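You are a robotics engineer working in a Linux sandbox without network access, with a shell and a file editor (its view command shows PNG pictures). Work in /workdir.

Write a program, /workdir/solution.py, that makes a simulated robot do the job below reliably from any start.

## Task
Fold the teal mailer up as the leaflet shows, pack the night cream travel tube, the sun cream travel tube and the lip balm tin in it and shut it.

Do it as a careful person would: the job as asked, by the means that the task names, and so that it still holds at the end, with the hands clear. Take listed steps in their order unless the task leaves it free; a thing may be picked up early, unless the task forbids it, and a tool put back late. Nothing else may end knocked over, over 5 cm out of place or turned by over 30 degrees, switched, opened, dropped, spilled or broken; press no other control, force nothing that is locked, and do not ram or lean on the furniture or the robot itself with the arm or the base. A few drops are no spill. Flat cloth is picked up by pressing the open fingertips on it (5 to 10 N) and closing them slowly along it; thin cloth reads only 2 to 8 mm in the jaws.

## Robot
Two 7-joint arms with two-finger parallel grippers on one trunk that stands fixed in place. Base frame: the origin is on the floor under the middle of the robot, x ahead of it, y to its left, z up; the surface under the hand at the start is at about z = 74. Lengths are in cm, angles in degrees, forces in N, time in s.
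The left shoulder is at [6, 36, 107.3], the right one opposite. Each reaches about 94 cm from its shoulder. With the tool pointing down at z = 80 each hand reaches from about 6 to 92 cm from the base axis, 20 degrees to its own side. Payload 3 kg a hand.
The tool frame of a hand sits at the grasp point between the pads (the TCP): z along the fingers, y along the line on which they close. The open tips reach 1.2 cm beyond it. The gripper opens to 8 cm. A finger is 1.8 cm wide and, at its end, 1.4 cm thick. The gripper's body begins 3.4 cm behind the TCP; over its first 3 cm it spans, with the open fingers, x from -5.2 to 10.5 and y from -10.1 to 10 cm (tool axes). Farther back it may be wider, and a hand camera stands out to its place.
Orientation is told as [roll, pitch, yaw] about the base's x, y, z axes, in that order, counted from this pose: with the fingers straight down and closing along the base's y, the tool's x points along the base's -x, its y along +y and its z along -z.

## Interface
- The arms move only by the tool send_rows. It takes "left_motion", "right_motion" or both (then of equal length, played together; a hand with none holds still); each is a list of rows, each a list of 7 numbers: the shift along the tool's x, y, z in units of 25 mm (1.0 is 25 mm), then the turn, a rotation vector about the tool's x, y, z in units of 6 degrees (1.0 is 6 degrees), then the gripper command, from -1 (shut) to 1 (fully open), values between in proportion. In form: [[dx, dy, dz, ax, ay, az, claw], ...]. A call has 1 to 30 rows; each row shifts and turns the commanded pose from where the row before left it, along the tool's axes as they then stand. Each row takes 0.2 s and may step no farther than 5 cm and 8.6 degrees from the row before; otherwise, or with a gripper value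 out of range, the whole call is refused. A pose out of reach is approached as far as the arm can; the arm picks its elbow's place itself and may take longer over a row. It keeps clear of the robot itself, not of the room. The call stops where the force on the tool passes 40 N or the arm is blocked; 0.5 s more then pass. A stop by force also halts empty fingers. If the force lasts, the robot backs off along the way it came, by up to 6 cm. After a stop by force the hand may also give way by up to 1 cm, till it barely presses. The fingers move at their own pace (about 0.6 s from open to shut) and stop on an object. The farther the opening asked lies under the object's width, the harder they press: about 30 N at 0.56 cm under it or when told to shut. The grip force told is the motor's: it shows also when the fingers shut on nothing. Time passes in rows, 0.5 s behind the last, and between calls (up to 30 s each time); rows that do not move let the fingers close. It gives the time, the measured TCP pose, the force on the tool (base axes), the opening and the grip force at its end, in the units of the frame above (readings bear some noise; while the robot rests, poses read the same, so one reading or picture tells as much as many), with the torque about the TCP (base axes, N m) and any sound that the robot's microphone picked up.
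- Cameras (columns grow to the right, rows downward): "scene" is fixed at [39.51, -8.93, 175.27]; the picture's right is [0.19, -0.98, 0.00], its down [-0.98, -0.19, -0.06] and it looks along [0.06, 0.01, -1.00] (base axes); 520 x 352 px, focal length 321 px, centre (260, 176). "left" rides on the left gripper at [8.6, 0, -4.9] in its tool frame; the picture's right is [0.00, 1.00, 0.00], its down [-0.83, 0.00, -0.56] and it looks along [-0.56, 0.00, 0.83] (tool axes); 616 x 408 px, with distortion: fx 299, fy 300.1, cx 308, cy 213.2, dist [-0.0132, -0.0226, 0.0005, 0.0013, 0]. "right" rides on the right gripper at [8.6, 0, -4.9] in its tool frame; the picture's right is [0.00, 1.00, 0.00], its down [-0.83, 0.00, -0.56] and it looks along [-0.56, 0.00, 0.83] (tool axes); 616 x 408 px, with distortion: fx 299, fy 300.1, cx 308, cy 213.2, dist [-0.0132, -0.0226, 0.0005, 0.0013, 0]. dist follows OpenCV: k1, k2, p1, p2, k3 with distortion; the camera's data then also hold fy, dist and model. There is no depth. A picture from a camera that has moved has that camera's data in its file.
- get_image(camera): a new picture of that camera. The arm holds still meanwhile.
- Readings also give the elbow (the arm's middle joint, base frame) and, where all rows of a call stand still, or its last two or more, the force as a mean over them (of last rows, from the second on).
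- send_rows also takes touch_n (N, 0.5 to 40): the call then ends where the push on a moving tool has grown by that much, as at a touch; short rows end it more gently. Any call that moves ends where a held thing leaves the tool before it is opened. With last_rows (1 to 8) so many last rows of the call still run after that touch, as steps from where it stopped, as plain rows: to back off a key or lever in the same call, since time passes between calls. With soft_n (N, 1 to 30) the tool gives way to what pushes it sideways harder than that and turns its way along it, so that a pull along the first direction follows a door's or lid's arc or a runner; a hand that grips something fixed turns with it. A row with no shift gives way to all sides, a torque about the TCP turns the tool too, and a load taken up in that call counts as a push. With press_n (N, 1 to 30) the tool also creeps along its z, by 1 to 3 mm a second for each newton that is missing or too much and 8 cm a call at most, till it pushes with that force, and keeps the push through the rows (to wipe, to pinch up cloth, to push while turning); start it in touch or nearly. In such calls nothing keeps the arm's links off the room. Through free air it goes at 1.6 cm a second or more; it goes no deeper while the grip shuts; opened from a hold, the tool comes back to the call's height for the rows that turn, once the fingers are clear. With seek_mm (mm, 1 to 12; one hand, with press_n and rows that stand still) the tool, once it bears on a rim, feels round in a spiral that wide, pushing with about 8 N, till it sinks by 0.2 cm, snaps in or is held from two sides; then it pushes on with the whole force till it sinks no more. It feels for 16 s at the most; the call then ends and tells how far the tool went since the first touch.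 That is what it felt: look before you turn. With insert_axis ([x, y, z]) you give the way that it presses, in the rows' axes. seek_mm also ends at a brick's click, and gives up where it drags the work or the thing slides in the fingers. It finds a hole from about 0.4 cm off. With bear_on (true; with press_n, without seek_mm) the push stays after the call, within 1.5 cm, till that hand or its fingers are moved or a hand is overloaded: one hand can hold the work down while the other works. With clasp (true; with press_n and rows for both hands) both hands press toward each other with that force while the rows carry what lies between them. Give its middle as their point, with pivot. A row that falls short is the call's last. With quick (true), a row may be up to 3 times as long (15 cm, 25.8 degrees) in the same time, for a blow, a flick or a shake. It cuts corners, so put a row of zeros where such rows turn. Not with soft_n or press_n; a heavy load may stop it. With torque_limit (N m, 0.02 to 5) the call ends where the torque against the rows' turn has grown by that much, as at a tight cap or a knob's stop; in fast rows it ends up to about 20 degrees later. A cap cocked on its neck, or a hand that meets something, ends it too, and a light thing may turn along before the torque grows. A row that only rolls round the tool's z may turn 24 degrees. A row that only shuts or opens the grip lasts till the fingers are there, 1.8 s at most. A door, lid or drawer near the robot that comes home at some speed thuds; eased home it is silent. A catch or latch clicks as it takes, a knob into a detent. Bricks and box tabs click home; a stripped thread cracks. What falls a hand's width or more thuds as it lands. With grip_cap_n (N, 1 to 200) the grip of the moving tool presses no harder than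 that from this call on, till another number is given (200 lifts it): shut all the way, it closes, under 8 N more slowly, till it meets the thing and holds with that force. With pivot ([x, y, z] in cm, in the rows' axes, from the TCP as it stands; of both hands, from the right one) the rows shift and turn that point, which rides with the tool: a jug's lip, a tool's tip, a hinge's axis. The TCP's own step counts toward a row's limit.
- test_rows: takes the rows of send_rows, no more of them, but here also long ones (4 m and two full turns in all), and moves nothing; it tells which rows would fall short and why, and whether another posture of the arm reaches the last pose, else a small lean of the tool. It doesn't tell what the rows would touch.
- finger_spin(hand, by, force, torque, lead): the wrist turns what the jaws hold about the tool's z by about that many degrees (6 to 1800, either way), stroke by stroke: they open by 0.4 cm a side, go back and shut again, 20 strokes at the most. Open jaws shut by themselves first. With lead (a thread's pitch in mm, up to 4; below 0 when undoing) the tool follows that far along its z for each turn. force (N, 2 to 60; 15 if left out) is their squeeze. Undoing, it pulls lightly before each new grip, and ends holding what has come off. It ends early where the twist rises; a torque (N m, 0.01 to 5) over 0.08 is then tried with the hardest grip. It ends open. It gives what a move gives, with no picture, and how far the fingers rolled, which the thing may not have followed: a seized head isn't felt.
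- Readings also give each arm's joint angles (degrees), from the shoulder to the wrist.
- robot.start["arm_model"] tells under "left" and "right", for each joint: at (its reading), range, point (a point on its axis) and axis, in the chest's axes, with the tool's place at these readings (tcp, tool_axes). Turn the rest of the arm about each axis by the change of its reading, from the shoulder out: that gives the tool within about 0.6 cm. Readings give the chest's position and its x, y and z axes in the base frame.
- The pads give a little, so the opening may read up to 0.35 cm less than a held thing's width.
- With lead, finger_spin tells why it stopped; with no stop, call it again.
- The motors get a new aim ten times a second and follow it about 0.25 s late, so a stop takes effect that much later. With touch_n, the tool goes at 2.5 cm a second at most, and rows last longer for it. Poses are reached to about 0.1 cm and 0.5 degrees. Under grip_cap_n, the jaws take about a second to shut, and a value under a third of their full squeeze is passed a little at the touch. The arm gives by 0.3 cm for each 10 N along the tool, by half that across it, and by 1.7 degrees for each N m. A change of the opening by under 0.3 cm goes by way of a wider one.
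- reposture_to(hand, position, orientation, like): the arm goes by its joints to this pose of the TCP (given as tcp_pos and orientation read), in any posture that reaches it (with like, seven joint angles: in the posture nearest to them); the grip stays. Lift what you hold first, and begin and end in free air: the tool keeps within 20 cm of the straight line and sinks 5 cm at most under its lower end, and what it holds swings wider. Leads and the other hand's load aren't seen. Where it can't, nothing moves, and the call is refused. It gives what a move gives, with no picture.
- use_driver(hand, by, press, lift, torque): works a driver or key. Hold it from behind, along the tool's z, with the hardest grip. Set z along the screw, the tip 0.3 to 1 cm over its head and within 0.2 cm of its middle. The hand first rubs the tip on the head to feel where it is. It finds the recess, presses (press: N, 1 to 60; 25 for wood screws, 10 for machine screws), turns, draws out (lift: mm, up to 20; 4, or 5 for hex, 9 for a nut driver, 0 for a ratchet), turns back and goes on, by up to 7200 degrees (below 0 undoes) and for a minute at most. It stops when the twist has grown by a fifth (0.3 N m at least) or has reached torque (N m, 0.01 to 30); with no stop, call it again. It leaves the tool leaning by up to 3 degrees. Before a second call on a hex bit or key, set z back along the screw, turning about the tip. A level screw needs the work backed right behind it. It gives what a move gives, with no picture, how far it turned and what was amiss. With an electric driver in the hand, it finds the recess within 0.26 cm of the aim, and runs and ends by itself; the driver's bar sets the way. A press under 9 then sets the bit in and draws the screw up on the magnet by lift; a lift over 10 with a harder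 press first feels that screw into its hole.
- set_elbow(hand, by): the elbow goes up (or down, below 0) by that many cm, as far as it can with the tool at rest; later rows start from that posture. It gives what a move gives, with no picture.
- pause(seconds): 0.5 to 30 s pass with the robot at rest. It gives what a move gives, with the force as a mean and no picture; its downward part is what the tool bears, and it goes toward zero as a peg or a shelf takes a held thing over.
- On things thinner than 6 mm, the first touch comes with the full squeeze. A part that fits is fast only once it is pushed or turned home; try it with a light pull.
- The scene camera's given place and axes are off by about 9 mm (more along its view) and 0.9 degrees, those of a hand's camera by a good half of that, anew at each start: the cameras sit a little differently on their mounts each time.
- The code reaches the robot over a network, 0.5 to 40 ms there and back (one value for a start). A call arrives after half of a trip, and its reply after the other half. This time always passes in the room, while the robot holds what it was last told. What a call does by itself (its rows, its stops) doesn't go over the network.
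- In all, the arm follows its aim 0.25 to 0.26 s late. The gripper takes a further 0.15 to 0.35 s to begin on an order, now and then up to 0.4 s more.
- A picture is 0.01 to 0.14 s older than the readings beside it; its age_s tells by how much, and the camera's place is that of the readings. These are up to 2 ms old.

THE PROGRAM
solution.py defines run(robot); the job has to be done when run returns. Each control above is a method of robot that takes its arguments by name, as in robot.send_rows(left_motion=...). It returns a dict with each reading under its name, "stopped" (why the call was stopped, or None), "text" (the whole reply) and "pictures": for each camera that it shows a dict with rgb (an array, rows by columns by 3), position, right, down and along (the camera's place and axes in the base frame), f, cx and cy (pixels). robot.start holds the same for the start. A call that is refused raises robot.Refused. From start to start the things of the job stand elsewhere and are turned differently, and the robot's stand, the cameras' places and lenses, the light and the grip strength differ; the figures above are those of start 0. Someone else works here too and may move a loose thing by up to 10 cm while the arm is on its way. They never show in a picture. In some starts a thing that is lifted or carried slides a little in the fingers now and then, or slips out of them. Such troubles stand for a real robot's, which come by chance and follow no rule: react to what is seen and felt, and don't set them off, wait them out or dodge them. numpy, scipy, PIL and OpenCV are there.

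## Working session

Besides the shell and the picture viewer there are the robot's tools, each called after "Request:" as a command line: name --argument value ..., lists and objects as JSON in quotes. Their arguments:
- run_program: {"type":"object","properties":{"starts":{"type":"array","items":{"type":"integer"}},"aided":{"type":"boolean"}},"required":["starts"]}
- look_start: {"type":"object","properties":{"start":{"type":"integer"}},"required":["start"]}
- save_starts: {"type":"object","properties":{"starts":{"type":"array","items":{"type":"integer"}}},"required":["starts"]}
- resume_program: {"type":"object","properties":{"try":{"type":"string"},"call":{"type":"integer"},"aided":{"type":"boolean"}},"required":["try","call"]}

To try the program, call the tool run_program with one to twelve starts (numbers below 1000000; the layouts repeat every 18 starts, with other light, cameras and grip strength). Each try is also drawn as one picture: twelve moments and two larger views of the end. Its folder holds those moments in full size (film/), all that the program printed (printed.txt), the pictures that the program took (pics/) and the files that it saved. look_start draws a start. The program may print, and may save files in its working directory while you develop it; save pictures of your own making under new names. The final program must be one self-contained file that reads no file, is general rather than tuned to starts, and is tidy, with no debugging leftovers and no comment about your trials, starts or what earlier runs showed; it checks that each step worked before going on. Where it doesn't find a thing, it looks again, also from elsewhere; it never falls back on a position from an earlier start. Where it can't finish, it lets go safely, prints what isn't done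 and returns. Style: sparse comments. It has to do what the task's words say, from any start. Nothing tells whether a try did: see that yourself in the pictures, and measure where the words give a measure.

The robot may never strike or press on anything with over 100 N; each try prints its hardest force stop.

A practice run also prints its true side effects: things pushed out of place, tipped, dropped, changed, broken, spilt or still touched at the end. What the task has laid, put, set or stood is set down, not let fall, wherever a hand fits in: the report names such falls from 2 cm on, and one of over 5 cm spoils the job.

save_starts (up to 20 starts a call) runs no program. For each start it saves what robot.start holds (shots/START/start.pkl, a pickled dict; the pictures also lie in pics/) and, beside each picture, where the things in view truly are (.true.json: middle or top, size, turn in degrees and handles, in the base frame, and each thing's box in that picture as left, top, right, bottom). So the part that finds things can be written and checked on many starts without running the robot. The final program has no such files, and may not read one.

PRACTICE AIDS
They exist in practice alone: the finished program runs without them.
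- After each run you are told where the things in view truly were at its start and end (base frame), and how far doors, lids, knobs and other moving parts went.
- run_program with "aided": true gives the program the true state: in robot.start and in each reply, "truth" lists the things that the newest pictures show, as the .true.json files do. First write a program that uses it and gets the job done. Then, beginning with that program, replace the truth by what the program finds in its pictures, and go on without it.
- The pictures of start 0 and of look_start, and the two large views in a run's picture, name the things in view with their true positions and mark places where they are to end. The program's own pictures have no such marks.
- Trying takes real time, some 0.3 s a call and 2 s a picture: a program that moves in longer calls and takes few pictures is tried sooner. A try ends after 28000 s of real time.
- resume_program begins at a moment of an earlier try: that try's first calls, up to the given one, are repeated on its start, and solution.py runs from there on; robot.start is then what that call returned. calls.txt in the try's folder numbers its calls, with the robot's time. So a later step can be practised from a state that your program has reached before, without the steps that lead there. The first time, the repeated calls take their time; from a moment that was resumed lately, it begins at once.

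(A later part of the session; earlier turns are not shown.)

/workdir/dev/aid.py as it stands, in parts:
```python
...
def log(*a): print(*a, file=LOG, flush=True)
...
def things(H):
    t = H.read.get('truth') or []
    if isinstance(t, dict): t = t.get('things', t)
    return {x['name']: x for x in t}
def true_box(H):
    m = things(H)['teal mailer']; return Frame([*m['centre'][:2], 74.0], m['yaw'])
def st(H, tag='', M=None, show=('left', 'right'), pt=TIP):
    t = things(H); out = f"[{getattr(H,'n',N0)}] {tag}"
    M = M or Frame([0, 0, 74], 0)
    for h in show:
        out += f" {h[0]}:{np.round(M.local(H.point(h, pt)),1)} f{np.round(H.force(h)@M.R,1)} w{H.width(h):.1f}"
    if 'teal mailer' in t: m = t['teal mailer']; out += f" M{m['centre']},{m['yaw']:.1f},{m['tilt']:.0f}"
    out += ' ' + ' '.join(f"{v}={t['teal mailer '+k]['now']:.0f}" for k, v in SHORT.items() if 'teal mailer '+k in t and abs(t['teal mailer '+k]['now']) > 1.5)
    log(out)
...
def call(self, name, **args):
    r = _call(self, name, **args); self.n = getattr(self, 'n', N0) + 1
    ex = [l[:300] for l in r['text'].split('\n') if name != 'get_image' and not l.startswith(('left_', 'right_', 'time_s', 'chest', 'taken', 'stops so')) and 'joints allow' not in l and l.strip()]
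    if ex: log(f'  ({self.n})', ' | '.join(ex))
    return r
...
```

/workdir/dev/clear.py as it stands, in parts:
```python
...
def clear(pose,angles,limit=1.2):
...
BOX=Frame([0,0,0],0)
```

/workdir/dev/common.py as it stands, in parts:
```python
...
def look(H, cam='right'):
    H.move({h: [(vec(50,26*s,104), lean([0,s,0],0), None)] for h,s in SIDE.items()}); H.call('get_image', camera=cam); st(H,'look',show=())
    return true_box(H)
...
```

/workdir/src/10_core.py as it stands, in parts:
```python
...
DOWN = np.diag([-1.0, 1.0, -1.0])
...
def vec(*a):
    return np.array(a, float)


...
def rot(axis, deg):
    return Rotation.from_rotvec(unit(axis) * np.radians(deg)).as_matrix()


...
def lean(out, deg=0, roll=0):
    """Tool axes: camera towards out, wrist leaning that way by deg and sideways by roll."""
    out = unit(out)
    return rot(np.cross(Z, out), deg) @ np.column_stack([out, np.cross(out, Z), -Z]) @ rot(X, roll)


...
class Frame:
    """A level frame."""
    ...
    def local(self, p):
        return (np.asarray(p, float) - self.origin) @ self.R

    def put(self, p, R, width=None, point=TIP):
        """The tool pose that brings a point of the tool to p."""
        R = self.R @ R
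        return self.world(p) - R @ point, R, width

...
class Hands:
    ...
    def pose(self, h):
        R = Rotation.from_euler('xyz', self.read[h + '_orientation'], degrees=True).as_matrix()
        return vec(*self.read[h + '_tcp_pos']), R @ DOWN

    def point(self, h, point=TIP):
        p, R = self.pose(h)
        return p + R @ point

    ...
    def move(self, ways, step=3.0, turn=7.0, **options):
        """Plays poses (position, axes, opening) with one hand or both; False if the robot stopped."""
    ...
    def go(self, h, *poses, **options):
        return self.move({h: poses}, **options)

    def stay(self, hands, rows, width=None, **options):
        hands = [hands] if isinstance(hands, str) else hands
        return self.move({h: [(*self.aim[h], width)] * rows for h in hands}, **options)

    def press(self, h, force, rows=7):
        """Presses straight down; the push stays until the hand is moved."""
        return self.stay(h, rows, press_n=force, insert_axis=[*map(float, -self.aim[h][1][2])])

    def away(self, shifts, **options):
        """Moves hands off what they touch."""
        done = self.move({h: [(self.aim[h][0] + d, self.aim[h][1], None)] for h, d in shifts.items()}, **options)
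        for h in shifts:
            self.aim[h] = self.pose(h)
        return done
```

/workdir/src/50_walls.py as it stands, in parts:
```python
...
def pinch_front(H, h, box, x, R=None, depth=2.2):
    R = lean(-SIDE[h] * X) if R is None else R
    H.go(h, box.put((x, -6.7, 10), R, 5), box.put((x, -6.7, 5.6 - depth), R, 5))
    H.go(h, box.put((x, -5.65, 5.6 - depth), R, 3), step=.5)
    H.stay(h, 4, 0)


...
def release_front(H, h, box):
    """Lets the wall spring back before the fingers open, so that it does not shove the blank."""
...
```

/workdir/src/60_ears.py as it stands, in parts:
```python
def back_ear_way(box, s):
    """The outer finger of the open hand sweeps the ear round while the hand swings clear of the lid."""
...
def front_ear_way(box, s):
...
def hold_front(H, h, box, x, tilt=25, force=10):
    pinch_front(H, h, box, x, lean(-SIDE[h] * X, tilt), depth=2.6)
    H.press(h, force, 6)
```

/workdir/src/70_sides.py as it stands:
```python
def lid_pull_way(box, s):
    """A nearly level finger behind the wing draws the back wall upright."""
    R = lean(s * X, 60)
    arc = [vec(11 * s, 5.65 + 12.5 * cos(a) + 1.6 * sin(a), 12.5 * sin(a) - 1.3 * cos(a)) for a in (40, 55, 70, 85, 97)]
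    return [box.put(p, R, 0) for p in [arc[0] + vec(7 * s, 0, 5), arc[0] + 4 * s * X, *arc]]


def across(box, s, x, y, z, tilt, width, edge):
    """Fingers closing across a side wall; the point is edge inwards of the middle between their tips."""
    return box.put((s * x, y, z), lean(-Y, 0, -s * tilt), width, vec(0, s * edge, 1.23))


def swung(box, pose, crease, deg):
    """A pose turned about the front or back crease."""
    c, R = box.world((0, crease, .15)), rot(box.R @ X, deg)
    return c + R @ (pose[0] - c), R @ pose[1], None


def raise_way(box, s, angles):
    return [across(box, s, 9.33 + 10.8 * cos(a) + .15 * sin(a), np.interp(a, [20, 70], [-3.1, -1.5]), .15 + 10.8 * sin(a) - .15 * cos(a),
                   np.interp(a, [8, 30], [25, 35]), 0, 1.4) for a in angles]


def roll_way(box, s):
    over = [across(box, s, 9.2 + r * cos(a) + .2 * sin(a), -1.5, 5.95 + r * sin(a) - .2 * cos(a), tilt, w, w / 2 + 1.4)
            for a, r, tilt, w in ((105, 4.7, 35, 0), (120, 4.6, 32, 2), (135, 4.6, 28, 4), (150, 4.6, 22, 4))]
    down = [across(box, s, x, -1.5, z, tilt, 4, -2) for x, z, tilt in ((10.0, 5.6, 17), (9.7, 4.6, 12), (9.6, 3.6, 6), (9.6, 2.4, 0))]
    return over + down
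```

```bash
cd /workdir
cat > dev/t.py <<'E'
N0=79
def run(robot):
    H = Hands(robot); box=true_box(H); H.call('get_image',camera='right')
    hold_front(H,'right',box,5); st(H,'hold',box,['right'])
    H.go('left',*back_ear_way(box,-1),step=1.5); st(H,'ear',box)
    H.away({'right':.35*Z}); release_front(H,'right',box); box=look(H)
    s,h,o=1,'right','left'
    R=lean(-s*X,7); x=-8.5*s
    at=lambda z,w,y=-5.65:(*swung(box,box.put((x,y,z),R),-5.65,12)[:2],w)
    H.go(o,at(10,5,-6),at(2.5,5,-6)); H.go(o,at(1.6,1.2),step=.5); st(H,'over',box,[o])
    H.stay(o,10,press_n=7); st(H,'palm',box,[o]); H.stay(o,4,0); st(H,'shut',box,[o])
    H.go(h,*back_ear_way(box,s),step=1.5); st(H,'ear',box)
    H.go(h,*[(*swung(box,p,-5.65,12)[:2],0) for p in front_ear_way(box,s)],step=1.5); st(H,'ear',box)
    H.go(h,box.put((17*s,4,14),lean(s*X,40),0),*lid_pull_way(box,s)); st(H,'pulled',box)
    base=H.aim[o]
    H.go(o,swung(box,base,-5.65,-12.5),turn=3); st(H,'trap',box)
    H.go(h,box.put((11*s,13,11),lean(s*X,60)),box.put((19*s,11,13),lean(s*X,60))); st(H,'free',box)
    if things(H)['teal mailer back wall']['now']<75:
        H.go(h,box.put((12*s,0,14),lean(s*X,30),8)); H.call('get_image',camera=h); return
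    base=H.aim[o]
    H.move({o:[swung(box,base,5.65,-a) for a in (7,14,22)]}); st(H,'pitched',box,[o])
    H.go(h,across(box,s,23,-3.1,9,25,0,1.4),across(box,s,23,-3.1,1.6,25,0,1.4),across(box,s,20.6,-3.1,1.6,25,0,1.4))
    H.go(h,across(box,s,20.2,-3.1,2.0,28,0,1.4)); st(H,'under',box)
    H.move({o:[swung(box,base,5.65,-a) for a in (14,7,0)]}); H.press(o,10,5); st(H,'down',box)
    for a in ((16,24,32),(45,60),(75,90)):
        H.go(h,*raise_way(box,s,a),step=1.5); st(H,'raise',box)
    for p in roll_way(box,s):
        if not H.go(h,p,step=1): return
        st(H,'roll',box)
    for w in (3.2,2.4,1.6,0):
        H.go(h,across(box,s,9.55+.5*(w==0),-1.5,2.4,0,None,-max(w,2)/2 if w==0 else -w/2)); H.stay(h,3,w); st(H,'close',box)
    H.call('get_image',camera=h)
E
dev/b
```

```text
(no output)
```

Request:
resume_program --try "035_start1" --call 79 --aided true

```text
start 1: the program ran to its end; ended at 268 s after 49 calls; force stops 1, the hardest at 46 N; side effects: gift box front is still touched; gift box left front ear is still touched; gift box right side is still touched; gift box right inner is still touched; picture: runs/040_start1/film.png
truly, at the start (base frame, cm): teal mailer middle [56.3, -0.6, 74.1], turned -65.0 degrees; night cream travel tube middle [54.1, 43.3, 74.8], turned -71.0 degrees; teal mailer inside top [56.7, -0.5, 74.3], turned -65.0 degrees; sun cream travel tube middle [52.2, -22.8, 74.8], turned -128.0 degrees; lip balm tin middle [74.7, -15.5, 74.9], turned -20.0 degrees; teal mailer right inner wall middle [64.1, -17.1, 74.1], turned to 0.0 degrees (shut 90.0, open 0.0); teal mailer right front ear middle [53.8, -14.6, 74.1], turned to -0.0 degrees (shut 90.0, open 0.0); teal mailer left inner wall middle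 [48.5, 15.8, 74.1], turned to 0.0 degrees (shut 90.0, open 0.0); teal mailer right wall top middle [62.8, -14.4, 74.1], turned to 0.0 degrees (shut 90.0, open 0.0); teal mailer right outer wall middle [61.5, -11.6, 74.1], turned to -0.0 degrees (shut 90.0, open 0.0); teal mailer left wall top middle [49.8, 13.1, 74.1], turned to 0.0 degrees (shut 90.0, open 0.0); teal mailer left outer wall middle [51.1, 10.3, 74.1], turned to -0.0 degrees (shut 90.0, open 0.0); teal mailer left back ear middle [58.9, 13.3, 74.1], turned to 0.0 degrees (shut 90.0, open 0.0); teal mailer right back ear middle [68.7, -7.4, 74.1], turned to 0.0 degrees (shut 90.0, open 0.0); teal mailer left front ear middle [43.9, 6.2, 74.1], turned to -0.0 degrees (shut 90.0, open 0.0); teal mailer front wall middle [48.8, -4.2, 74.1], turned to 0.0 degrees (shut 90.0, open 0.0)
truly, at the end (base frame, cm): teal mailer middle [54.3, -0.9, 74.1], turned -90.0 degrees; night cream travel tube middle [54.1, 43.3, 74.8], turned -71.0 degrees; teal mailer inside top [54.7, -0.9, 74.3], turned -90.0 degrees; sun cream travel tube middle [51.9, -41.9, 74.8], turned -128.0 degrees; lip balm tin middle [67.9, -42.0, 74.9], turned -20.0 degrees; teal mailer right inner wall middle [54.4, -7.9, 78.7], turned to 108.8 degrees (shut 90.0, open 0.0); teal mailer right wall top middle [54.4, -10.2, 80.0], turned to 17.3 degrees (shut 90.0, open 0.0); teal mailer left front ear middle [48.6, 10.5, 76.8], turned to 0.6 degrees (shut 90.0, open 0.0); teal mailer right outer wall middle [54.4, -10.3, 76.9], turned to 89.6 degrees (shut 90.0, open 0.0); teal mailer right front ear middle [51.2, -9.9, 76.8], turned to 89.5 degrees (shut 90.0, open 0.0); teal mailer left outer wall middle [54.3, 11.2, 74.2], turned to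 0.8 degrees (shut 90.0, open 0.0); teal mailer front wall middle [48.7, -1.0, 76.9], turned to 89.5 degrees (shut 90.0, open 0.0); teal mailer left wall top middle [54.2, 14.3, 74.2], turned to 0.0 degrees (shut 90.0, open 0.0); teal mailer left back ear middle [59.0, 9.0, 77.5], turned to 68.3 degrees (shut 90.0, open 0.0); teal mailer back wall middle [61.2, -0.9, 76.6], turned to 64.6 degrees (shut 90.0, open 0.0); teal mailer left inner wall middle [54.2, 17.3, 74.3], turned to 0.0 degrees (shut 90.0, open 0.0)
truly, parts that move: teal mailer right inner wall turns from 90 (shut) to 0 (open) degrees: 0 at the start, 0 to 109.8 on the way, 108.8 at the end; teal mailer right front ear turns from 90 (shut) to 0 (open) degrees: -0 at the start, -0.7 to 152.5 on the way, 89.5 at the end; teal mailer left inner wall turns from 90 (shut) to 0 (open) degrees: 0 at the start, 0 to 0 on the way, 0 at the end; teal mailer right wall top turns from 90 (shut) to 0 (open) degrees: 0 at the start, 0 to 55.5 on the way, 17.3 at the end; teal mailer right outer wall turns from 90 (shut) to 0 (open) degrees: -0 at the start, -0 to 90.7 on the way, 89.6 at the end; teal mailer left wall top turns from 90 (shut) to 0 (open) degrees: 0 at the start, 0 to 0.1 on the way, 0 at the end; teal mailer left outer wall turns from 90 (shut) to 0 (open) degrees: -0 at the start, -0.1 to 2.6 on the way, 0.8 at the end; teal mailer left back ear turns from 90 (shut) to 0 (open) degrees: 0 at the start, -1.2 to 68.6 on the way, 68.3 at the end
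```

```bash
cd /workdir; dev/l 260
```

```text
/workdir/runs/040_start1/ last call: 128 267.9 s get_image
[84] hold r:[5.2 -5.6 3.1] f[0.3 -0.6 8.2] w0.3 M[54.3, -0.3, 74.1],-90.0,0 F=90 B=60
[86] ear l:[-7.8 2.4 9.1] f[-0.8 -0.7 0.4] w4.0 r:[5.2 -5.5 3.1] f[0.2 -0.4 8.2] w0.3 M[54.3, -0.3, 74.2],-90.0,0 F=90 B=61 lbe=69
[92] look M[54.2, -0.3, 74.1],-90.0,0 lbe=68
[94] over l:[-8.3 -6.1 1.7] f[-0.7 -0.3 -0.4] w1.2 M[54.2, -0.3, 74.1],-90.0,0 F=70 B=60 lbe=68
[95] palm l:[-8.1 -5.8 0.9] f[-0. -3.1 7. ] w1.2 M[54.4, -0.4, 74.2],-90.0,0 F=68 B=60 lbe=68
[96] shut l:[-8.2 -5.6 1. ] f[0.5 2.5 8.9] w0.3 M[54.5, -0.3, 74.2],-90.0,0 F=76 B=60 lbe=68
[98] ear l:[-8.2 -5.7 1. ] f[0.3 -0.9 8.5] w0.3 r:[8. 2.6 9. ] f[0.4 -0.6 -0.9] w4.0 M[54.4, -0.3, 74.2],-90.0,0 F=77 lbe=68 rbe=68
[100] ear l:[-8.2 -5.7 1. ] f[0.4 -0.5 10.3] w0.3 r:[12. -4.5 10.4] f[-0.8 -0.8 0.3] w0.0 M[54.4, -0.4, 74.2],-90.0,0 F=77 rfe=77 lbe=68 rbe=68
[101] pulled l:[-8.1 -5.7 1. ] f[-0. -1.5 9.3] w0.3 r:[10.9 5.5 12.7] f[0. 0.3 -0.6] w0.0 M[54.3, -0.4, 74.6],-90.0,4 F=82 L=3 lbe=68 rbe=68 rw=4
[102] trap l:[-8.1 -5.5 1. ] f[0.4 -0.6 10.8] w0.3 r:[11. 5.6 12.7] f[0.6 1.6 0.6] w0.0 M[54.3, -0.4, 74.3],-90.0,2 F=92 L=4 lbe=68 rbe=68 rw=6
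[103] free l:[-8.1 -5.5 1. ] f[1.1 -1.7 10. ] w0.3 r:[19. 10.8 13. ] f[-0.7 -0.6 0. ] w0.0 M[54.3, -0.4, 74.2],-90.0,0 F=90 B=77 lbe=68 rbe=68
[104] pitched l:[-8.1 -4.3 5. ] f[0.7 0.2 7.3] w0.3 M[54.8, -0.5, 76.2],-90.0,21 F=90 B=77 lbe=68 rbe=68 lo=3
[106] under l:[-8.3 -4.3 5. ] f[-5.7 -1.5 8.7] w0.3 r:[21.5 -3.1 1.4] f[1.7 0.6 0.9] w0.0 M[54.8, -0.3, 76.2],-90.0,21 F=90 B=77 rfe=77 lbe=68 lo=3
[108] down l:[-8.1 -5.6 1.1] f[-0.1 -0.4 8.7] w0.3 r:[21.4 -3.1 1.4] f[1.4 -1.2 -1. ] w0.0 M[54.4, -0.4, 74.2],-89.0,0 F=90 rfe=77 lbe=68 rbe=68 ro=9 rt=6 ri=5
[109] raise l:[-8.1 -5.6 1.1] f[-2.6 -2.1 9.1] w0.3 r:[19.7 -2.9 5. ] f[-0. -0.9 -1.2] w0.0 M[54.5, -0.4, 74.2],-89.0,1 F=89 rfe=78 lbe=68 rbe=68 ro=20 rt=13 ri=11
[110] raise l:[-8.1 -5.5 1. ] f[0.7 1.2 9.3] w0.3 r:[16.1 -1.9 8.7] f[1.1 -1.8 -0.9] w0.0 M[54.6, -0.3, 74.2],-89.0,1 F=90 rfe=86 lbe=68 rbe=69 ro=52 rt=8 ri=7
[111] raise l:[-8.1 -5.5 1. ] f[-0.1 2.2 9. ] w0.3 r:[10.6 -1.6 10.1] f[0.5 -0.1 0. ] w0.0 M[54.5, -0.4, 74.2],-89.0,0 F=90 rfe=89 lbe=68 rbe=86 ro=84 rt=7 ri=6
[112] roll l:[-8.1 -5.5 1. ] f[-1.2 2.1 9.3] w0.3 r:[9.3 -1.5 9.8] f[0.5 -0.5 1.2] w0.0 M[54.5, -0.4, 74.2],-89.0,0 F=90 rfe=90 lbe=68 rbe=91 ro=90 rt=9 ri=8
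[113] roll l:[-8.1 -5.5 1. ] f[-2.2 1.4 8. ] w0.3 r:[9.2 -1.5 8.8] f[2.1 -1.7 1. ] w2.0 M[54.5, -0.4, 74.2],-89.0,0 F=90 rfe=90 lbe=68 rbe=92 ro=90 rt=17 ri=13
[114] roll l:[-8.1 -5.5 1. ] f[-1.5 1.6 9.9] w0.3 r:[9.2 -1.5 7.8] f[3. -0.3 0.6] w4.0 M[54.5, -0.4, 74.2],-89.0,0 F=90 rfe=90 lbe=68 rbe=94 ro=90 rt=31 ri=13
[115] roll l:[-8.1 -5.5 1. ] f[-1.2 1.6 9.1] w0.3 r:[8.6 -1.5 7.2] f[2.8 -0.5 1.9] w4.0 M[54.4, -0.4, 74.2],-89.0,0 F=90 rfe=90 lbe=68 rbe=97 ro=90 rt=45 ri=13
[116] roll l:[-8.1 -5.5 1. ] f[0.3 1.5 8.3] w0.3 r:[8.1 -1.5 6.4] f[1.4 0.9 3.2] w4.0 M[54.4, -0.4, 74.1],-89.0,0 F=90 rfe=90 lbe=68 rbe=99 ro=90 rt=56 ri=18
[117] roll l:[-8.1 -5.5 1. ] f[-1.9 1.5 8.7] w0.3 r:[7.9 -1.4 5.4] f[2.7 -0.2 7.8] w4.0 M[54.4, -0.4, 74.1],-89.0,0 F=90 rfe=95 lbe=68 rbe=97 ro=91 rt=43 ri=55
[118] roll l:[-8.1 -5.5 1. ] f[0.2 2.2 9. ] w0.3 r:[7.6 -1.3 4.2] f[3.8 2.4 8.6] w4.0 M[54.4, -0.4, 74.1],-89.0,0 F=90 rfe=91 lbe=68 rbe=93 ro=90 rt=24 ri=94
[119] roll l:[-8.1 -5.5 1. ] f[-1.5 1.9 8. ] w0.3 r:[7.5 -1.3 3.8] f[6.6 -5.1 30.5] w4.1 M[54.4, -0.4, 74.1],-89.0,0 F=90 rfe=90 lbe=68 rbe=91 ro=90 rt=22 ri=102
[121] close l:[-8.1 -5.5 1. ] f[-0.9 1.5 8.9] w0.3 r:[7.6 -1.3 3.8] f[-0.9 -1. 25.1] w4.1 M[54.4, -0.4, 74.1],-89.0,0 F=90 rfe=90 lbe=68 rbe=90 ro=90 rt=17 ri=108
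[123] close l:[-8. -5.5 1. ] f[1. 0.8 10.6] w0.3 r:[7.6 -1.3 3.8] f[-8.9 -0.1 22.5] w4.0 M[54.4, -0.5, 74.1],-89.0,0 F=90 rfe=90 lbe=68 rbe=90 ro=90 rt=16 ri=109
 (124) stopped in row 1 (right hand): FORCE at 46 N
[125] close l:[-8. -5.5 1. ] f[-1.8 0.1 -0.1] w0.3 r:[7.7 -1.2 3.8] f[1.5 -1.1 5.5] w3.9 M[54.4, -0.5, 74.1],-89.0,0 F=90 rfe=90 lbe=68 rbe=90 ro=90 rt=16 ri=109
[127] close l:[-7.6 -5.6 1.1] f[9.9 2.2 -2.9] w0.3 r:[8.2 -1.3 3.8] f[-14.4 -1.2 26.4] w3.9 M[54.3, -0.9, 74.1],-90.0,0 F=90 B=65 rfe=90 lbe=68 rbe=89 ro=90 rt=17 ri=109
```

```bash
cd /workdir
cat >> src/70_sides.py <<'E'


def brace_pose(box, s, x, y, z):
    """A level hand at the end of the box; the point is the lower corner of the pad that is nearer the front."""
    return box.put((s * x, y, z), lean(-s * X, -80) @ rot(Z, 6 * s), 8, vec(-.9, -4 * s, 1.23))
E
cat > /tmp/c.py <<'E'
exec(open('/workdir/dev/clear.py').read())
A={'front':90,'back':90,**{(e,s):76 for e in('front ear','back ear') for s in(1,-1)}}
for B,q in((57,(13,2.5,6)),(57,(8,2.5,6)),(65,(8,0.5,5.8)),(90,(8,-2.2,5.7)),(90,(8,-2.2,5.15))):
    p=brace_pose(BOX,-1,*q); print(p[0], p[0]+p[1]@vec(0,-4,1.23),p[0]+p[1]@vec(0,4,1.23),clear(p,{**A,'back':B}))
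print(p[1])
E
python3 /tmp/c.py
```

```text
[-14.1   6.6   6.7] [-13.   10.6   6.1] [-12.8   2.6   6.9] f-1/wing-1:1.1
[-9.1  6.6  6.7] [-8.  10.6  6.1] [-7.8  2.6  6.9] f-1/wing-1:-1.1 body/wing-1:-0.7 f-1/lid:0.3 f+1/back ear-1:0.9
[-9.1  4.6  6.5] [-8.   8.6  5.9] [-7.8  0.6  6.7] f-1/wing-1:-1.1 body/wing-1:-0.7 f-1/lid:-0.4 f-1/back:0.3 f-1/back ear-1:0.6
[-9.1  1.9  6.4] [-8.   5.9  5.8] [-7.8 -2.1  6.6] f-1/back:-0.8 body/wing-1:-0.3 f-1/lid:-0.2 f-1/wing-1:-0.0 f-1/back ear-1:0.1 f+1/front ear-1:0.6 cam/wing-1:0.8
[-9.1  1.9  5.8] [-8.   5.9  5.2] [-7.8 -2.1  6. ] f-1/back:-0.9 body/wing-1:-0.0 f-1/back ear-1:0.1 f+1/front ear-1:0.1 f-1/lid:0.1 f-1/wing-1:0.1 cam/wing-1:0.7 blk/outer-1:1.0 blk/top-1:1.1
[[ 0.2  0.   1. ]
 [ 0.1 -1.   0. ]
 [ 1.   0.1 -0.2]]
```

```bash
cd /workdir; cat > dev/t.py <<'E'
N0=140
def run(robot):
    H = Hands(robot); box=true_box(H); H.call('get_image',camera='scene')
    s,h,o=1,'right','left'
    H.go(h,*raise_way(box,s,(75,60,45,38)),across(box,s,21,-1.5,12,20,0,1.4))
    H.away({o:.35*Z}); release_front(H,o,box); box=look(H)
    pinch_front(H,h,box,0,depth=2.6); H.press(h,10,6); st(H,'hold',box,[h])
    f=-s
    H.go(o,(vec(48,30,98),DOWN,8),brace_pose(box,f,17,2.5,12),brace_pose(box,f,14,2.5,6),brace_pose(box,f,8.2,2.5,6)); st(H,'near',box); log(H.read['left_joint angles'])
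    for y,z in ((1,5.9),(-.6,5.8),(-2.0,5.6)):
        H.go(o,brace_pose(box,f,8.2,y,z),step=1); st(H,'push',box)
    H.press(o,14,8); st(H,'braced',box); H.call('get_image',camera=o)
    H.away({h:.35*Z}); H.stay(h,3,4); H.away({h:10*Z}); st(H,'let go',box); H.call('get_image',camera=h)
    H.go(h,across(box,s,19,-1.5,17,20,0,1.4),*raise_way(box,s,(32,45,60,75,90))); st(H,'raise',box)
    for p in roll_way(box,s):
        if not H.go(h,p,step=1): return
        st(H,'roll',box)
    for w in (3.2,2.4,1.6,0):
        H.go(h,across(box,s,9.55+.5*(w==0),-1.5,2.4,0,None,-max(w,2)/2 if w==0 else -w/2)); H.stay(h,3,w); st(H,'close',box)
    H.call('get_image',camera=o)
E
dev/b
```

```text
(no output)
```

Request:
resume_program --try "038_start1" --call 140 --aided true

```text
start 1: the program ran to its end; ended at 310 s after 31 calls; force stops 1, the hardest at 51 N; side effects: gift box left front ear is still touched; gift box right roll is still touched; gift box right inner is still touched; picture: runs/041_start1/film.png
truly, at the start (base frame, cm): teal mailer middle [56.3, -0.6, 74.1], turned -65.0 degrees; night cream travel tube middle [54.1, 43.3, 74.8], turned -71.0 degrees; teal mailer inside top [56.7, -0.5, 74.3], turned -65.0 degrees; sun cream travel tube middle [52.2, -22.8, 74.8], turned -128.0 degrees; lip balm tin middle [74.7, -15.5, 74.9], turned -20.0 degrees; teal mailer right inner wall middle [64.1, -17.1, 74.1], turned to 0.0 degrees (shut 90.0, open 0.0); teal mailer right front ear middle [53.8, -14.6, 74.1], turned to -0.0 degrees (shut 90.0, open 0.0); teal mailer left inner wall middle [48.5, 15.8, 74.1], turned to 0.0 degrees (shut 90.0, open 0.0); teal mailer right wall top middle [62.8, -14.4, 74.1], turned to 0.0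 degrees (shut 90.0, open 0.0); teal mailer right outer wall middle [61.5, -11.6, 74.1], turned to -0.0 degrees (shut 90.0, open 0.0); teal mailer left wall top middle [49.8, 13.1, 74.1], turned to 0.0 degrees (shut 90.0, open 0.0); teal mailer left outer wall middle [51.1, 10.3, 74.1], turned to -0.0 degrees (shut 90.0, open 0.0); teal mailer left back ear middle [58.9, 13.3, 74.1], turned to 0.0 degrees (shut 90.0, open 0.0); teal mailer right back ear middle [68.7, -7.4, 74.1], turned to 0.0 degrees (shut 90.0, open 0.0); teal mailer left front ear middle [43.9, 6.2, 74.1], turned to -0.0 degrees (shut 90.0, open 0.0); teal mailer front wall middle [48.8, -4.2, 74.1], turned to 0.0 degrees (shut 90.0, open 0.0)
truly, at the end (base frame, cm): teal mailer middle [53.3, 0.4, 74.1], turned -91.0 degrees; night cream travel tube middle [54.1, 43.3, 74.8], turned -71.0 degrees; teal mailer inside top [53.7, 0.4, 74.3], turned -91.0 degrees; teal mailer right inner wall middle [53.1, -7.3, 80.0], turned to 12.7 degrees (shut 90.0, open 0.0); teal mailer left back ear middle [57.1, 9.9, 77.1], turned to 77.5 degrees (shut 90.0, open 0.0); teal mailer right wall top middle [53.0, -10.2, 79.5], turned to 87.5 degrees (shut 90.0, open 0.0); teal mailer right outer wall middle [53.0, -9.7, 76.8], turned to 72.2 degrees (shut 90.0, open 0.0); teal mailer right front ear middle [50.0, -8.5, 76.7], turned to 88.9 degrees (shut 90.0, open 0.0); teal mailer right back ear middle [56.7, -8.7, 77.1], turned to 87.5 degrees (shut 90.0, open 0.0); teal mailer left front ear middle [50.4, 9.9, 76.7], turned to 81.2 degrees (shut 90.0, open 0.0); teal mailer left outer wall middle [53.5, 12.5, 74.2], turned to 0.0 degrees (shut 90.0, open 0.0); teal mailer left lid wing middle [60.9, 10.5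, 85.1], turned to 1.4 degrees (shut 90.0, open 0.0); teal mailer left wall top middle [53.6, 15.6, 74.2], turned to 0.0 degrees (shut 90.0, open 0.0); teal mailer right lid wing middle [60.5, -9.9, 85.1], turned to 0.3 degrees (shut 90.0, open 0.0); teal mailer back wall middle [59.3, 0.3, 76.9], turned to 80.8 degrees (shut 90.0, open 0.0); teal mailer front wall middle [47.7, 0.6, 76.9], turned to 92.4 degrees (shut 90.0, open 0.0)
truly, parts that move: teal mailer right inner wall turns from 90 (shut) to 0 (open) degrees: 0 at the start, 0 to 12.7 on the way, 12.7 at the end; teal mailer right front ear turns from 90 (shut) to 0 (open) degrees: -0 at the start, -0 to 90 on the way, 88.9 at the end; teal mailer left inner wall turns from 90 (shut) to 0 (open) degrees: 0 at the start, 0 to 0 on the way, 0 at the end; teal mailer right wall top turns from 90 (shut) to 0 (open) degrees: 0 at the start, 0 to 87.5 on the way, 87.5 at the end; teal mailer right outer wall turns from 90 (shut) to 0 (open) degrees: -0 at the start, -0 to 90.4 on the way, 72.2 at the end; teal mailer left wall top turns from 90 (shut) to 0 (open) degrees: 0 at the start, 0 to 0.1 on the way, 0 at the end; teal mailer left outer wall turns from 90 (shut) to 0 (open) degrees: -0 at the start, -0 to 0.7 on the way, 0 at the end; teal mailer left back ear turns from 90 (shut) to 0 (open) degrees: 0 at the start, 0 to 77.7 on the way, 77.5 at the end
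```

```bash
cd /workdir; dev/l 260
```

```text
/workdir/runs/041_start1/ last call: 171 309.8 s send_rows
[148] look M[53.8, 0.0, 74.1],-90.0,0 lfe=75 rfe=77 lbe=78 rbe=73 ro=39
[152] hold r:[0.1 -5.6 2.9] f[1.9 -2.4 9.9] w0.3 M[53.8, 0.1, 74.1],-90.0,0 F=90 B=57 lfe=75 rfe=84 lbe=78 rbe=73 ro=35
[154] near l:[-8.3 6.6 6.5] f[-0.4 0.4 0.1] w8.0 r:[0. -5.6 2.9] f[1. -1.2 10.7] w0.3 M[53.9, 0.1, 74.1],-90.0,0 F=90 B=57 lfe=75 rfe=84 lbe=78 ro=35
[-11.2, 47.4, 21.6, 111.2, 82.9, 64.7, 30.7]
[155] push l:[-8.2 5.2 6.5] f[-0.4 -0.4 -0.3] w8.0 r:[0. -5.6 2.9] f[1.1 -1.3 9.7] w0.3 M[53.9, 0.1, 74.1],-90.0,0 F=90 B=65 lfe=75 rfe=84 lbe=78 ro=35
[156] push l:[-8.2 3.7 6.5] f[-0.7 0.6 0. ] w8.0 r:[0. -5.6 2.9] f[2.4 -1.7 9.9] w0.3 M[53.9, 0.1, 74.2],-90.0,0 F=90 B=75 lfe=75 rfe=84 lbe=78 ro=35
[157] push l:[-8.2 2.3 6.4] f[0.8 1.7 0.3] w8.0 r:[0. -5.6 2.9] f[1.7 -1.9 10.3] w0.3 M[53.9, 0.1, 74.2],-90.0,0 F=90 B=86 lfe=75 rfe=84 lbe=78 rbe=79
[158] braced l:[-8.2 2.2 5.1] f[-1.2 0.5 12.2] w8.0 r:[0. -5.6 2.9] f[0.9 0.1 9.8] w0.3 M[53.9, 0.1, 74.1],-90.0,0 F=90 B=86 lfe=76 rfe=84 lbe=78 rbe=77
[162] let go l:[-8.2 2.2 4.9] f[-0.5 0.5 8.3] w8.0 r:[0.1 -5.7 12.9] f[0.2 0.6 -0.1] w4.0 M[53.1, -0.2, 74.2],-93.0,0 F=92 B=82 lfe=73 rfe=88 lbe=78
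[164] raise l:[-8.3 2.2 4.9] f[-0.8 0.8 7.5] w8.0 r:[10.8 -1.4 10.3] f[0.9 0.3 3.6] w0.0 M[53.3, 0.5, 74.1],-91.0,0 B=81 lfe=82 rfe=88 lbe=78 rbe=83 ro=60
[165] roll l:[-8.3 2.2 4.9] f[-1. 0.1 8.7] w8.0 r:[9.5 -1.4 9.9] f[0. 0.7 2.9] w0.0 M[53.3, 0.5, 74.1],-91.0,0 B=81 lfe=82 rfe=88 lbe=78 rbe=83 ro=61
[166] roll l:[-8.3 2.2 4.9] f[-0.6 0.2 8. ] w8.0 r:[9.3 -1.5 8.8] f[-0.2 -0.1 2.4] w2.0 M[53.3, 0.4, 74.1],-91.0,0 B=81 lfe=82 rfe=89 lbe=78 rbe=84 ro=64
[167] roll l:[-8.3 2.2 4.9] f[-0.4 0.6 8.7] w8.0 r:[9.1 -1.5 7.8] f[-0.3 -1.7 1.8] w4.0 M[53.2, 0.4, 74.1],-91.0,0 B=81 lfe=82 rfe=89 lbe=78 rbe=84 ro=67
[168] roll l:[-8.3 2.2 4.9] f[-1.4 0.6 8.7] w8.0 r:[8.5 -1.5 7.2] f[-0.5 -0.3 1.6] w4.0 M[53.2, 0.4, 74.1],-91.0,0 B=81 lfe=82 rfe=89 lbe=78 rbe=85 ro=69
[169] roll l:[-8.3 2.2 4.9] f[-1.1 0.8 7.5] w8.0 r:[8.2 -1.3 6.3] f[0.7 0.1 4.8] w4.0 M[53.2, 0.4, 74.1],-91.0,0 F=92 B=81 lfe=82 rfe=89 lbe=78 rbe=84 ro=68
[170] roll l:[-8.3 2.2 4.9] f[-0.5 1.8 7.1] w8.0 r:[7.8 -1.3 6.1] f[5. -6. 25.5] w4.0 M[53.2, 0.4, 74.1],-91.0,0 F=92 B=81 lfe=82 rfe=89 lbe=78 rbe=90 ro=71
 (171) stopped in row 2 (right hand): FORCE at 51 N
```

```bash
cd /workdir; python3 - <<'E'
import re
s=open('src/70_sides.py').read()
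s=s[:s.index('def brace_pose')]+'''def brace_pose(box, s, y, z, roll=0, x=8.6):
    """A level hand at the end of the box; the point is the lower corner of the pad that is nearer the lid."""
    return box.put((s * x, y, z), lean(-s * X, -82) @ rot(Z, roll * s), 6.8, vec(-.9, 3.4 * s, 1.23))
'''
open('src/70_sides.py','w').write(s)
E
cat > dev/t.py <<'E'
N0=152
def run(robot):
    H = Hands(robot); box=Frame([53.85,.1,74],-90); H.grip['right']=0; H.call('get_image',camera='scene')
    s,h,o=1,'right','left'
    f=-s
    H.go(o,(vec(48,30,98),DOWN,6.8),brace_pose(box,f,6.6,12,4,17),brace_pose(box,f,6.6,6.4,4,14),brace_pose(box,f,6.6,6.4,4)); st(H,'near',box)
    H.press(o,6,8); st(H,'touch',box); H.call('get_image',camera=o)
    for y,r in ((5.8,4),(5,4),(4.2,2),(3.4,0)):
        z=box.local(H.point(o,vec(-.9,3.4*f,1.23)))[2]
        H.go(o,brace_pose(box,f,y,z,r),step=.15,press_n=6,insert_axis=[*map(float,-H.aim[o][1][2])]); st(H,'drag %.2f'%z,box)
    H.press(o,16,8); st(H,'braced',box); H.call('get_image',camera=o)
    H.away({h:.35*Z}); H.stay(h,3,4); H.away({h:10*Z}); st(H,'let go',box); H.call('get_image',camera=h)
    H.go(h,across(box,s,22,-2.5,15,20,0,1.4),across(box,s,22,-2.5,5,30,0,1.4),*raise_way(box,s,(26,)));st(H,'raise',box)
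    for a in ((45,60),(75,90)):
        H.go(h,*raise_way(box,s,a),step=1.5); st(H,'raise',box)
    for p in roll_way(box,s):
        if not H.go(h,p,step=1): return
        st(H,'roll',box)
    for w in (3.2,2.4,1.6,0):
        H.go(h,across(box,s,9.55+.5*(w==0),-1.5,2.4,0,None,-max(w,2)/2 if w==0 else -w/2)); H.stay(h,3,w); st(H,'close',box)
    H.call('get_image',camera=o)
E
dev/b
```

```text
(no output)
```

Request:
resume_program --try "041_start1" --call 152 --aided true

```text
start 1: the program ran to its end; ended at 330 s after 35 calls; force stops 0; side effects: gift box left front ear is still touched; gift box left back ear is still touched; gift box right side is still touched; gift box right inner is still touched; picture: runs/042_start1/film.png
truly, at the start (base frame, cm): teal mailer middle [56.3, -0.6, 74.1], turned -65.0 degrees; night cream travel tube middle [54.1, 43.3, 74.8], turned -71.0 degrees; teal mailer inside top [56.7, -0.5, 74.3], turned -65.0 degrees; sun cream travel tube middle [52.2, -22.8, 74.8], turned -128.0 degrees; lip balm tin middle [74.7, -15.5, 74.9], turned -20.0 degrees; teal mailer right inner wall middle [64.1, -17.1, 74.1], turned to 0.0 degrees (shut 90.0, open 0.0); teal mailer right front ear middle [53.8, -14.6, 74.1], turned to -0.0 degrees (shut 90.0, open 0.0); teal mailer left inner wall middle [48.5, 15.8, 74.1], turned to 0.0 degrees (shut 90.0, open 0.0); teal mailer right wall top middle [62.8, -14.4, 74.1], turned to 0.0 degrees (shut 90.0, open 0.0); teal mailer right outer wall middle [61.5, -11.6, 74.1], turned to -0.0 degrees (shut 90.0, open 0.0); teal mailer left wall top middle [49.8, 13.1, 74.1], turned to 0.0 degrees (shut 90.0, open 0.0); teal mailer left outer wall middle [51.1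, 10.3, 74.1], turned to -0.0 degrees (shut 90.0, open 0.0); teal mailer left back ear middle [58.9, 13.3, 74.1], turned to 0.0 degrees (shut 90.0, open 0.0); teal mailer right back ear middle [68.7, -7.4, 74.1], turned to 0.0 degrees (shut 90.0, open 0.0); teal mailer left front ear middle [43.9, 6.2, 74.1], turned to -0.0 degrees (shut 90.0, open 0.0); teal mailer front wall middle [48.8, -4.2, 74.1], turned to 0.0 degrees (shut 90.0, open 0.0)
truly, at the end (base frame, cm): teal mailer middle [53.6, 0.0, 74.1], turned -91.0 degrees; night cream travel tube middle [54.1, 43.3, 74.8], turned -71.0 degrees; teal mailer inside top [54.0, 0.0, 74.3], turned -91.0 degrees; teal mailer right inner wall middle [53.5, -8.2, 77.2], turned to 92.6 degrees (shut 90.0, open 0.0); teal mailer right outer wall middle [53.5, -9.4, 76.9], turned to 90.1 degrees (shut 90.0, open 0.0); teal mailer right wall top middle [53.5, -9.0, 79.7], turned to 76.0 degrees (shut 90.0, open 0.0); teal mailer right front ear middle [50.3, -9.0, 76.8], turned to 89.7 degrees (shut 90.0, open 0.0); teal mailer right back ear middle [56.8, -9.1, 76.8], turned to 89.7 degrees (shut 90.0, open 0.0); teal mailer left back ear middle [57.1, 9.6, 76.8], turned to 74.0 degrees (shut 90.0, open 0.0); teal mailer left front ear middle [50.5, 9.6, 76.8], turned to 77.2 degrees (shut 90.0, open 0.0); teal mailer left outer wall middle [53.8, 12.1, 74.2], turned to 0.9 degrees (shut 90.0, open 0.0); teal mailer left lid wing middle [59.8, 10.1, 85.3], turned to 0.1 degrees (shut 90.0, open 0.0); teal mailer front wall middle [48.0, 0.1, 76.9], turned to 89.1 degrees (shut 90.0, open 0.0); teal mailer right lid wing middle [59.5, -10.3, 85.3], turned to 0.3 degrees (shut 90.0, open 0.0); teal mailer back wall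 middle [59.4, -0.1, 76.9], turned to 88.2 degrees (shut 90.0, open 0.0); teal mailer lid middle [59.7, -0.1, 85.1], turned to -0.5 degrees (shut 90.0, open 0.0)
truly, parts that move: teal mailer right inner wall turns from 90 (shut) to 0 (open) degrees: 0 at the start, 0 to 92.6 on the way, 92.6 at the end; teal mailer right front ear turns from 90 (shut) to 0 (open) degrees: -0 at the start, -0 to 90 on the way, 89.7 at the end; teal mailer left inner wall turns from 90 (shut) to 0 (open) degrees: 0 at the start, 0 to 0 on the way, 0 at the end; teal mailer right wall top turns from 90 (shut) to 0 (open) degrees: 0 at the start, 0 to 76 on the way, 76 at the end; teal mailer right outer wall turns from 90 (shut) to 0 (open) degrees: -0 at the start, -0 to 90.5 on the way, 90.1 at the end; teal mailer left wall top turns from 90 (shut) to 0 (open) degrees: 0 at the start, 0 to 0 on the way, 0 at the end; teal mailer left outer wall turns from 90 (shut) to 0 (open) degrees: -0 at the start, -0 to 1.3 on the way, 0.9 at the end; teal mailer left back ear turns from 90 (shut) to 0 (open) degrees: 0 at the start, 0 to 78.2 on the way, 74 at the end
```

```bash
cd /workdir; dev/l 260
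```

```text
/workdir/runs/042_start1/ last call: 187 329.8 s get_image
[155] near l:[-8.4 3.3 7.3] f[-0.1 -0.1 -0.5] w6.8 r:[0.1 -5.7 2.9] f[1.4 -1.5 10.2] w0.2 M[53.9, 0.1, 74.1],-90.0,0 F=90 B=57 lfe=75 rfe=84 lbe=78 rbe=73 ro=35
[156] touch l:[-8.4 3.3 6.6] f[-0.5 0.3 5.5] w6.8 r:[0.1 -5.7 2.9] f[1.9 -1.7 10.2] w0.2 M[53.9, 0.1, 74.1],-90.0,0 F=90 B=56 lfe=75 rfe=84 lbe=78 rbe=73 ro=35
[158] drag 5.49 l:[-8.4 2.5 6.7] f[0.1 0.5 5.9] w6.8 r:[0.1 -5.7 2.9] f[1.4 -1.4 10.1] w0.2 M[53.9, 0.1, 74.1],-90.0,0 F=90 B=65 lfe=75 rfe=84 lbe=78 rbe=73 ro=35
[159] drag 5.58 l:[-8.4 1.6 6.6] f[-0.4 -0.6 5.9] w6.7 r:[0.1 -5.7 2.9] f[1.6 -1.2 10.1] w0.2 M[53.9, 0.1, 74.1],-90.0,0 F=90 B=74 lfe=75 rfe=84 lbe=78 rbe=73 ro=35
[160] drag 5.52 l:[-8.4 0.9 6.4] f[0.3 0.3 3. ] w6.8 r:[0.1 -5.7 2.9] f[1.9 -2. 10.7] w0.2 M[53.9, 0.1, 74.1],-90.0,0 F=90 B=82 lfe=75 rfe=84 lbe=77 rbe=73 ro=34
[161] drag 5.42 l:[-8.5 0.1 6.2] f[0.2 3.5 3.6] w6.8 r:[0.1 -5.7 2.9] f[1.7 -2.1 10.6] w0.2 M[53.9, 0.1, 74.1],-90.0,0 F=90 B=88 lfe=75 rfe=83 lbe=76 rbe=79 ro=27
[162] braced l:[-8.5 0.1 6.1] f[-2.6 -0.8 16. ] w6.8 r:[0.1 -5.7 2.9] f[2.1 -0.6 10. ] w0.2 M[53.9, 0.1, 74.1],-90.0,0 F=90 B=88 lfe=75 rfe=83 lbe=76 rbe=79 ro=27
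[166] let go l:[-8.4 0.1 6.1] f[-1.1 -1.8 15.9] w6.8 r:[0.2 -5.7 12.8] f[0.5 -0. -0.5] w3.9 M[53.6, 0.0, 74.1],-91.0,0 F=89 B=88 lfe=77 rfe=82 lbe=73 ro=26
[168] raise l:[-8.4 0.1 6.1] f[0.6 -0.7 15.7] w6.8 r:[20.2 -2.9 4.1] f[-0.8 -0.1 -0.2] w0.0 M[53.6, 0.0, 74.2],-91.0,0 F=89 B=88 lfe=77 rfe=82 lbe=74 rbe=79 ro=28
[169] raise l:[-8.4 0.1 6.1] f[-1.1 -1.7 16.3] w6.8 r:[15.9 -1.9 8.8] f[0.7 -0.9 0.4] w0.0 M[53.6, 0.0, 74.2],-91.0,0 F=89 B=88 lfe=77 rfe=87 lbe=74 rbe=86 ro=58
[170] raise l:[-8.5 0.1 6.1] f[-1.8 -0.2 16.2] w6.8 r:[10.6 -1.5 10.3] f[1.2 -0. -0.5] w0.0 M[53.6, 0.0, 74.3],-91.0,1 F=89 B=88 lfe=77 rfe=89 lbe=73 rbe=89 ro=86
[171] roll l:[-8.4 0.1 6.1] f[-0.5 -1.4 16.6] w6.8 r:[9.3 -1.5 9.8] f[1. -1.2 0.4] w0.0 M[53.6, 0.0, 74.2],-91.0,0 F=89 B=88 lfe=77 rfe=90 lbe=74 rbe=90 ro=90
[172] roll l:[-8.4 0.1 6.1] f[-0.9 -1.1 15.8] w6.8 r:[9.2 -1.5 9. ] f[1.5 0.2 0.2] w2.0 M[53.6, 0.0, 74.2],-91.0,1 F=89 B=88 lfe=77 rfe=90 lbe=74 rbe=90 ro=90
[173] roll l:[-8.4 0.1 6.1] f[-1.3 -0.8 16.1] w6.8 r:[9.2 -1.6 7.9] f[2.2 1.6 0.9] w3.9 M[53.6, 0.0, 74.2],-91.0,0 F=89 B=88 lfe=78 rfe=90 lbe=74 rbe=90 ro=90
[174] roll l:[-8.4 0.1 6.1] f[0.2 -0.1 15.6] w6.8 r:[8.4 -1.6 7.2] f[1.4 -0.6 1.1] w4.0 M[53.6, 0.0, 74.1],-91.0,0 F=89 B=88 lfe=78 rfe=90 lbe=74 rbe=90 ro=90
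[175] roll l:[-8.4 0.1 6.1] f[-0. -1.4 15.7] w6.8 r:[8. -1.5 6.3] f[0.1 1.5 2. ] w4.0 M[53.6, 0.0, 74.1],-91.0,0 F=89 B=88 lfe=78 rfe=90 lbe=74 rbe=90 ro=90
[176] roll l:[-8.4 0.1 6.1] f[0.4 -0.7 15.8] w6.8 r:[7.8 -1.5 5.2] f[0.5 -0.2 2.3] w4.0 M[53.6, 0.0, 74.1],-91.0,0 F=89 B=88 lfe=78 rfe=90 lbe=74 rbe=90 ro=90
[177] roll l:[-8.4 0.1 6.1] f[0.8 -0.1 14.8] w6.8 r:[7.6 -1.5 4. ] f[2. 0.2 4.8] w4.0 M[53.6, 0.0, 74.1],-91.0,0 F=89 B=88 lfe=78 rfe=90 lbe=74 rbe=90 ro=90
[178] roll l:[-8.4 0.1 6.1] f[0.7 0.6 16.2] w6.8 r:[7.6 -1.5 2.7] f[3.5 -0.3 5.2] w4.0 M[53.6, 0.0, 74.1],-91.0,0 F=89 B=88 lfe=78 rfe=90 lbe=74 rbe=90 ro=90
[180] close l:[-8.4 0.1 6.1] f[-0.5 -1.1 14.7] w6.8 r:[8. -1.6 2.6] f[1.9 -2.2 3.7] w3.2 M[53.6, 0.0, 74.1],-91.0,0 F=89 B=88 lfe=78 rfe=90 lbe=74 rbe=90 ro=90
[182] close l:[-8.4 0.1 6.1] f[0.1 -0.7 15.8] w6.8 r:[8.3 -1.5 2.6] f[2.2 0.6 0.6] w2.4 M[53.6, 0.0, 74.2],-91.0,0 F=89 B=88 lfe=78 rfe=90 lbe=74 rbe=90 ro=90
[184] close l:[-8.4 0.1 6.1] f[0.4 -0.7 15.9] w6.8 r:[8.6 -1.6 2.6] f[0.2 0.1 3.5] w2.0 M[53.6, 0.0, 74.1],-91.0,0 F=89 B=88 lfe=77 rfe=90 lbe=74 rbe=90 ro=89
[186] close l:[-8.4 0.1 6.1] f[0.3 0.1 15.8] w6.8 r:[8.8 -1.5 2.7] f[-2.1 -1.4 6.6] w1.5 M[53.6, 0.0, 74.1],-91.0,0 F=89 B=88 lfe=77 rfe=90 lbe=74 rbe=90 ro=90
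```

```bash
cd /workdir; ls runs/042_start1/pics; python3 - <<'E'
import cv2,glob,numpy as np
f=sorted(glob.glob('/workdir/runs/042_start1/pics/*.png'))[-1]
im=cv2.imread(f)[::-1,::-1]
cv2.imwrite('/workdir/pics/m.png',cv2.resize(im,None,fx=2,fy=2,interpolation=cv2.INTER_CUBIC))
E
```

```text
194_scene.json
194_scene.png
198_left.json
198_left.png
205_left.json
205_left.png
209_right.json
209_right.png
230_left.json
230_left.png
```

View /workdir/pics/m.png

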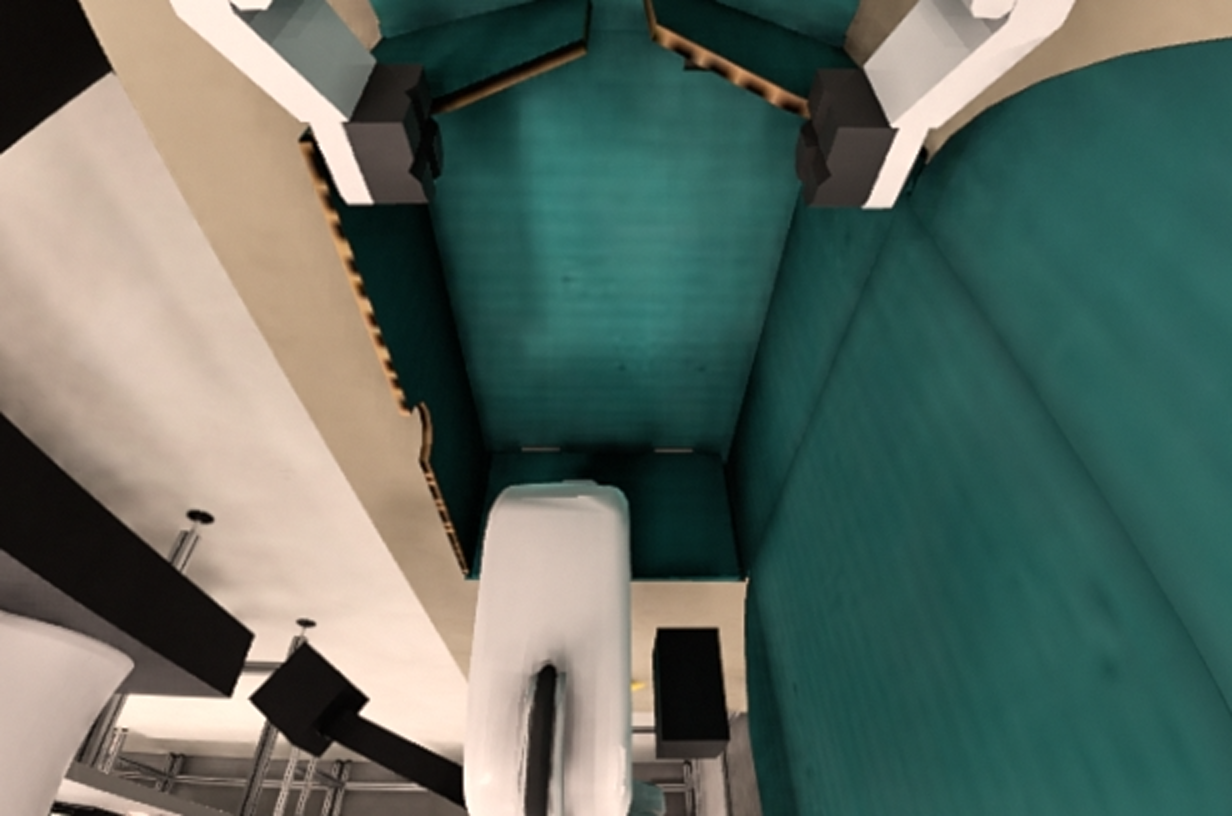

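```bash
cd /workdir
cat > dev/t.py <<'E'
N0=178
def run(robot):
    H = Hands(robot); box=Frame([53.6,0,74],-91); H.call('get_image',camera='left')
    s,h,o=1,'right','left'
    H.aim[o]=H.pose(o)
    H.go(h,across(box,s,9.8,-1.5,1.9,0,4,-2),step=.5); st(H,'low',box)
    H.go(h,across(box,s,9.2,-1.5,1.7,0,4,-1),step=.5); st(H,'shift',box)
    H.go(h,across(box,s,9.0,-1.5,1.7,0,0,0),step=.5); H.stay(h,4,0); st(H,'close',box)
    H.call('get_image',camera=o)
    H.stay(h,3,2.2); st(H,'open',box)
    H.press(h,10); st(H,'pressed',box)
    H.stay(h,4,0); st(H,'close',box)
    H.stay(h,3,4); H.away({h:8*Z}); st(H,'off',box); H.call('get_image',camera=o)
    H.away({o:1.5*Z}); H.away({o:box.R@vec(-8,0,6)}); st(H,'off',box); look(H)
E
dev/b
```

```text
(no output)
```

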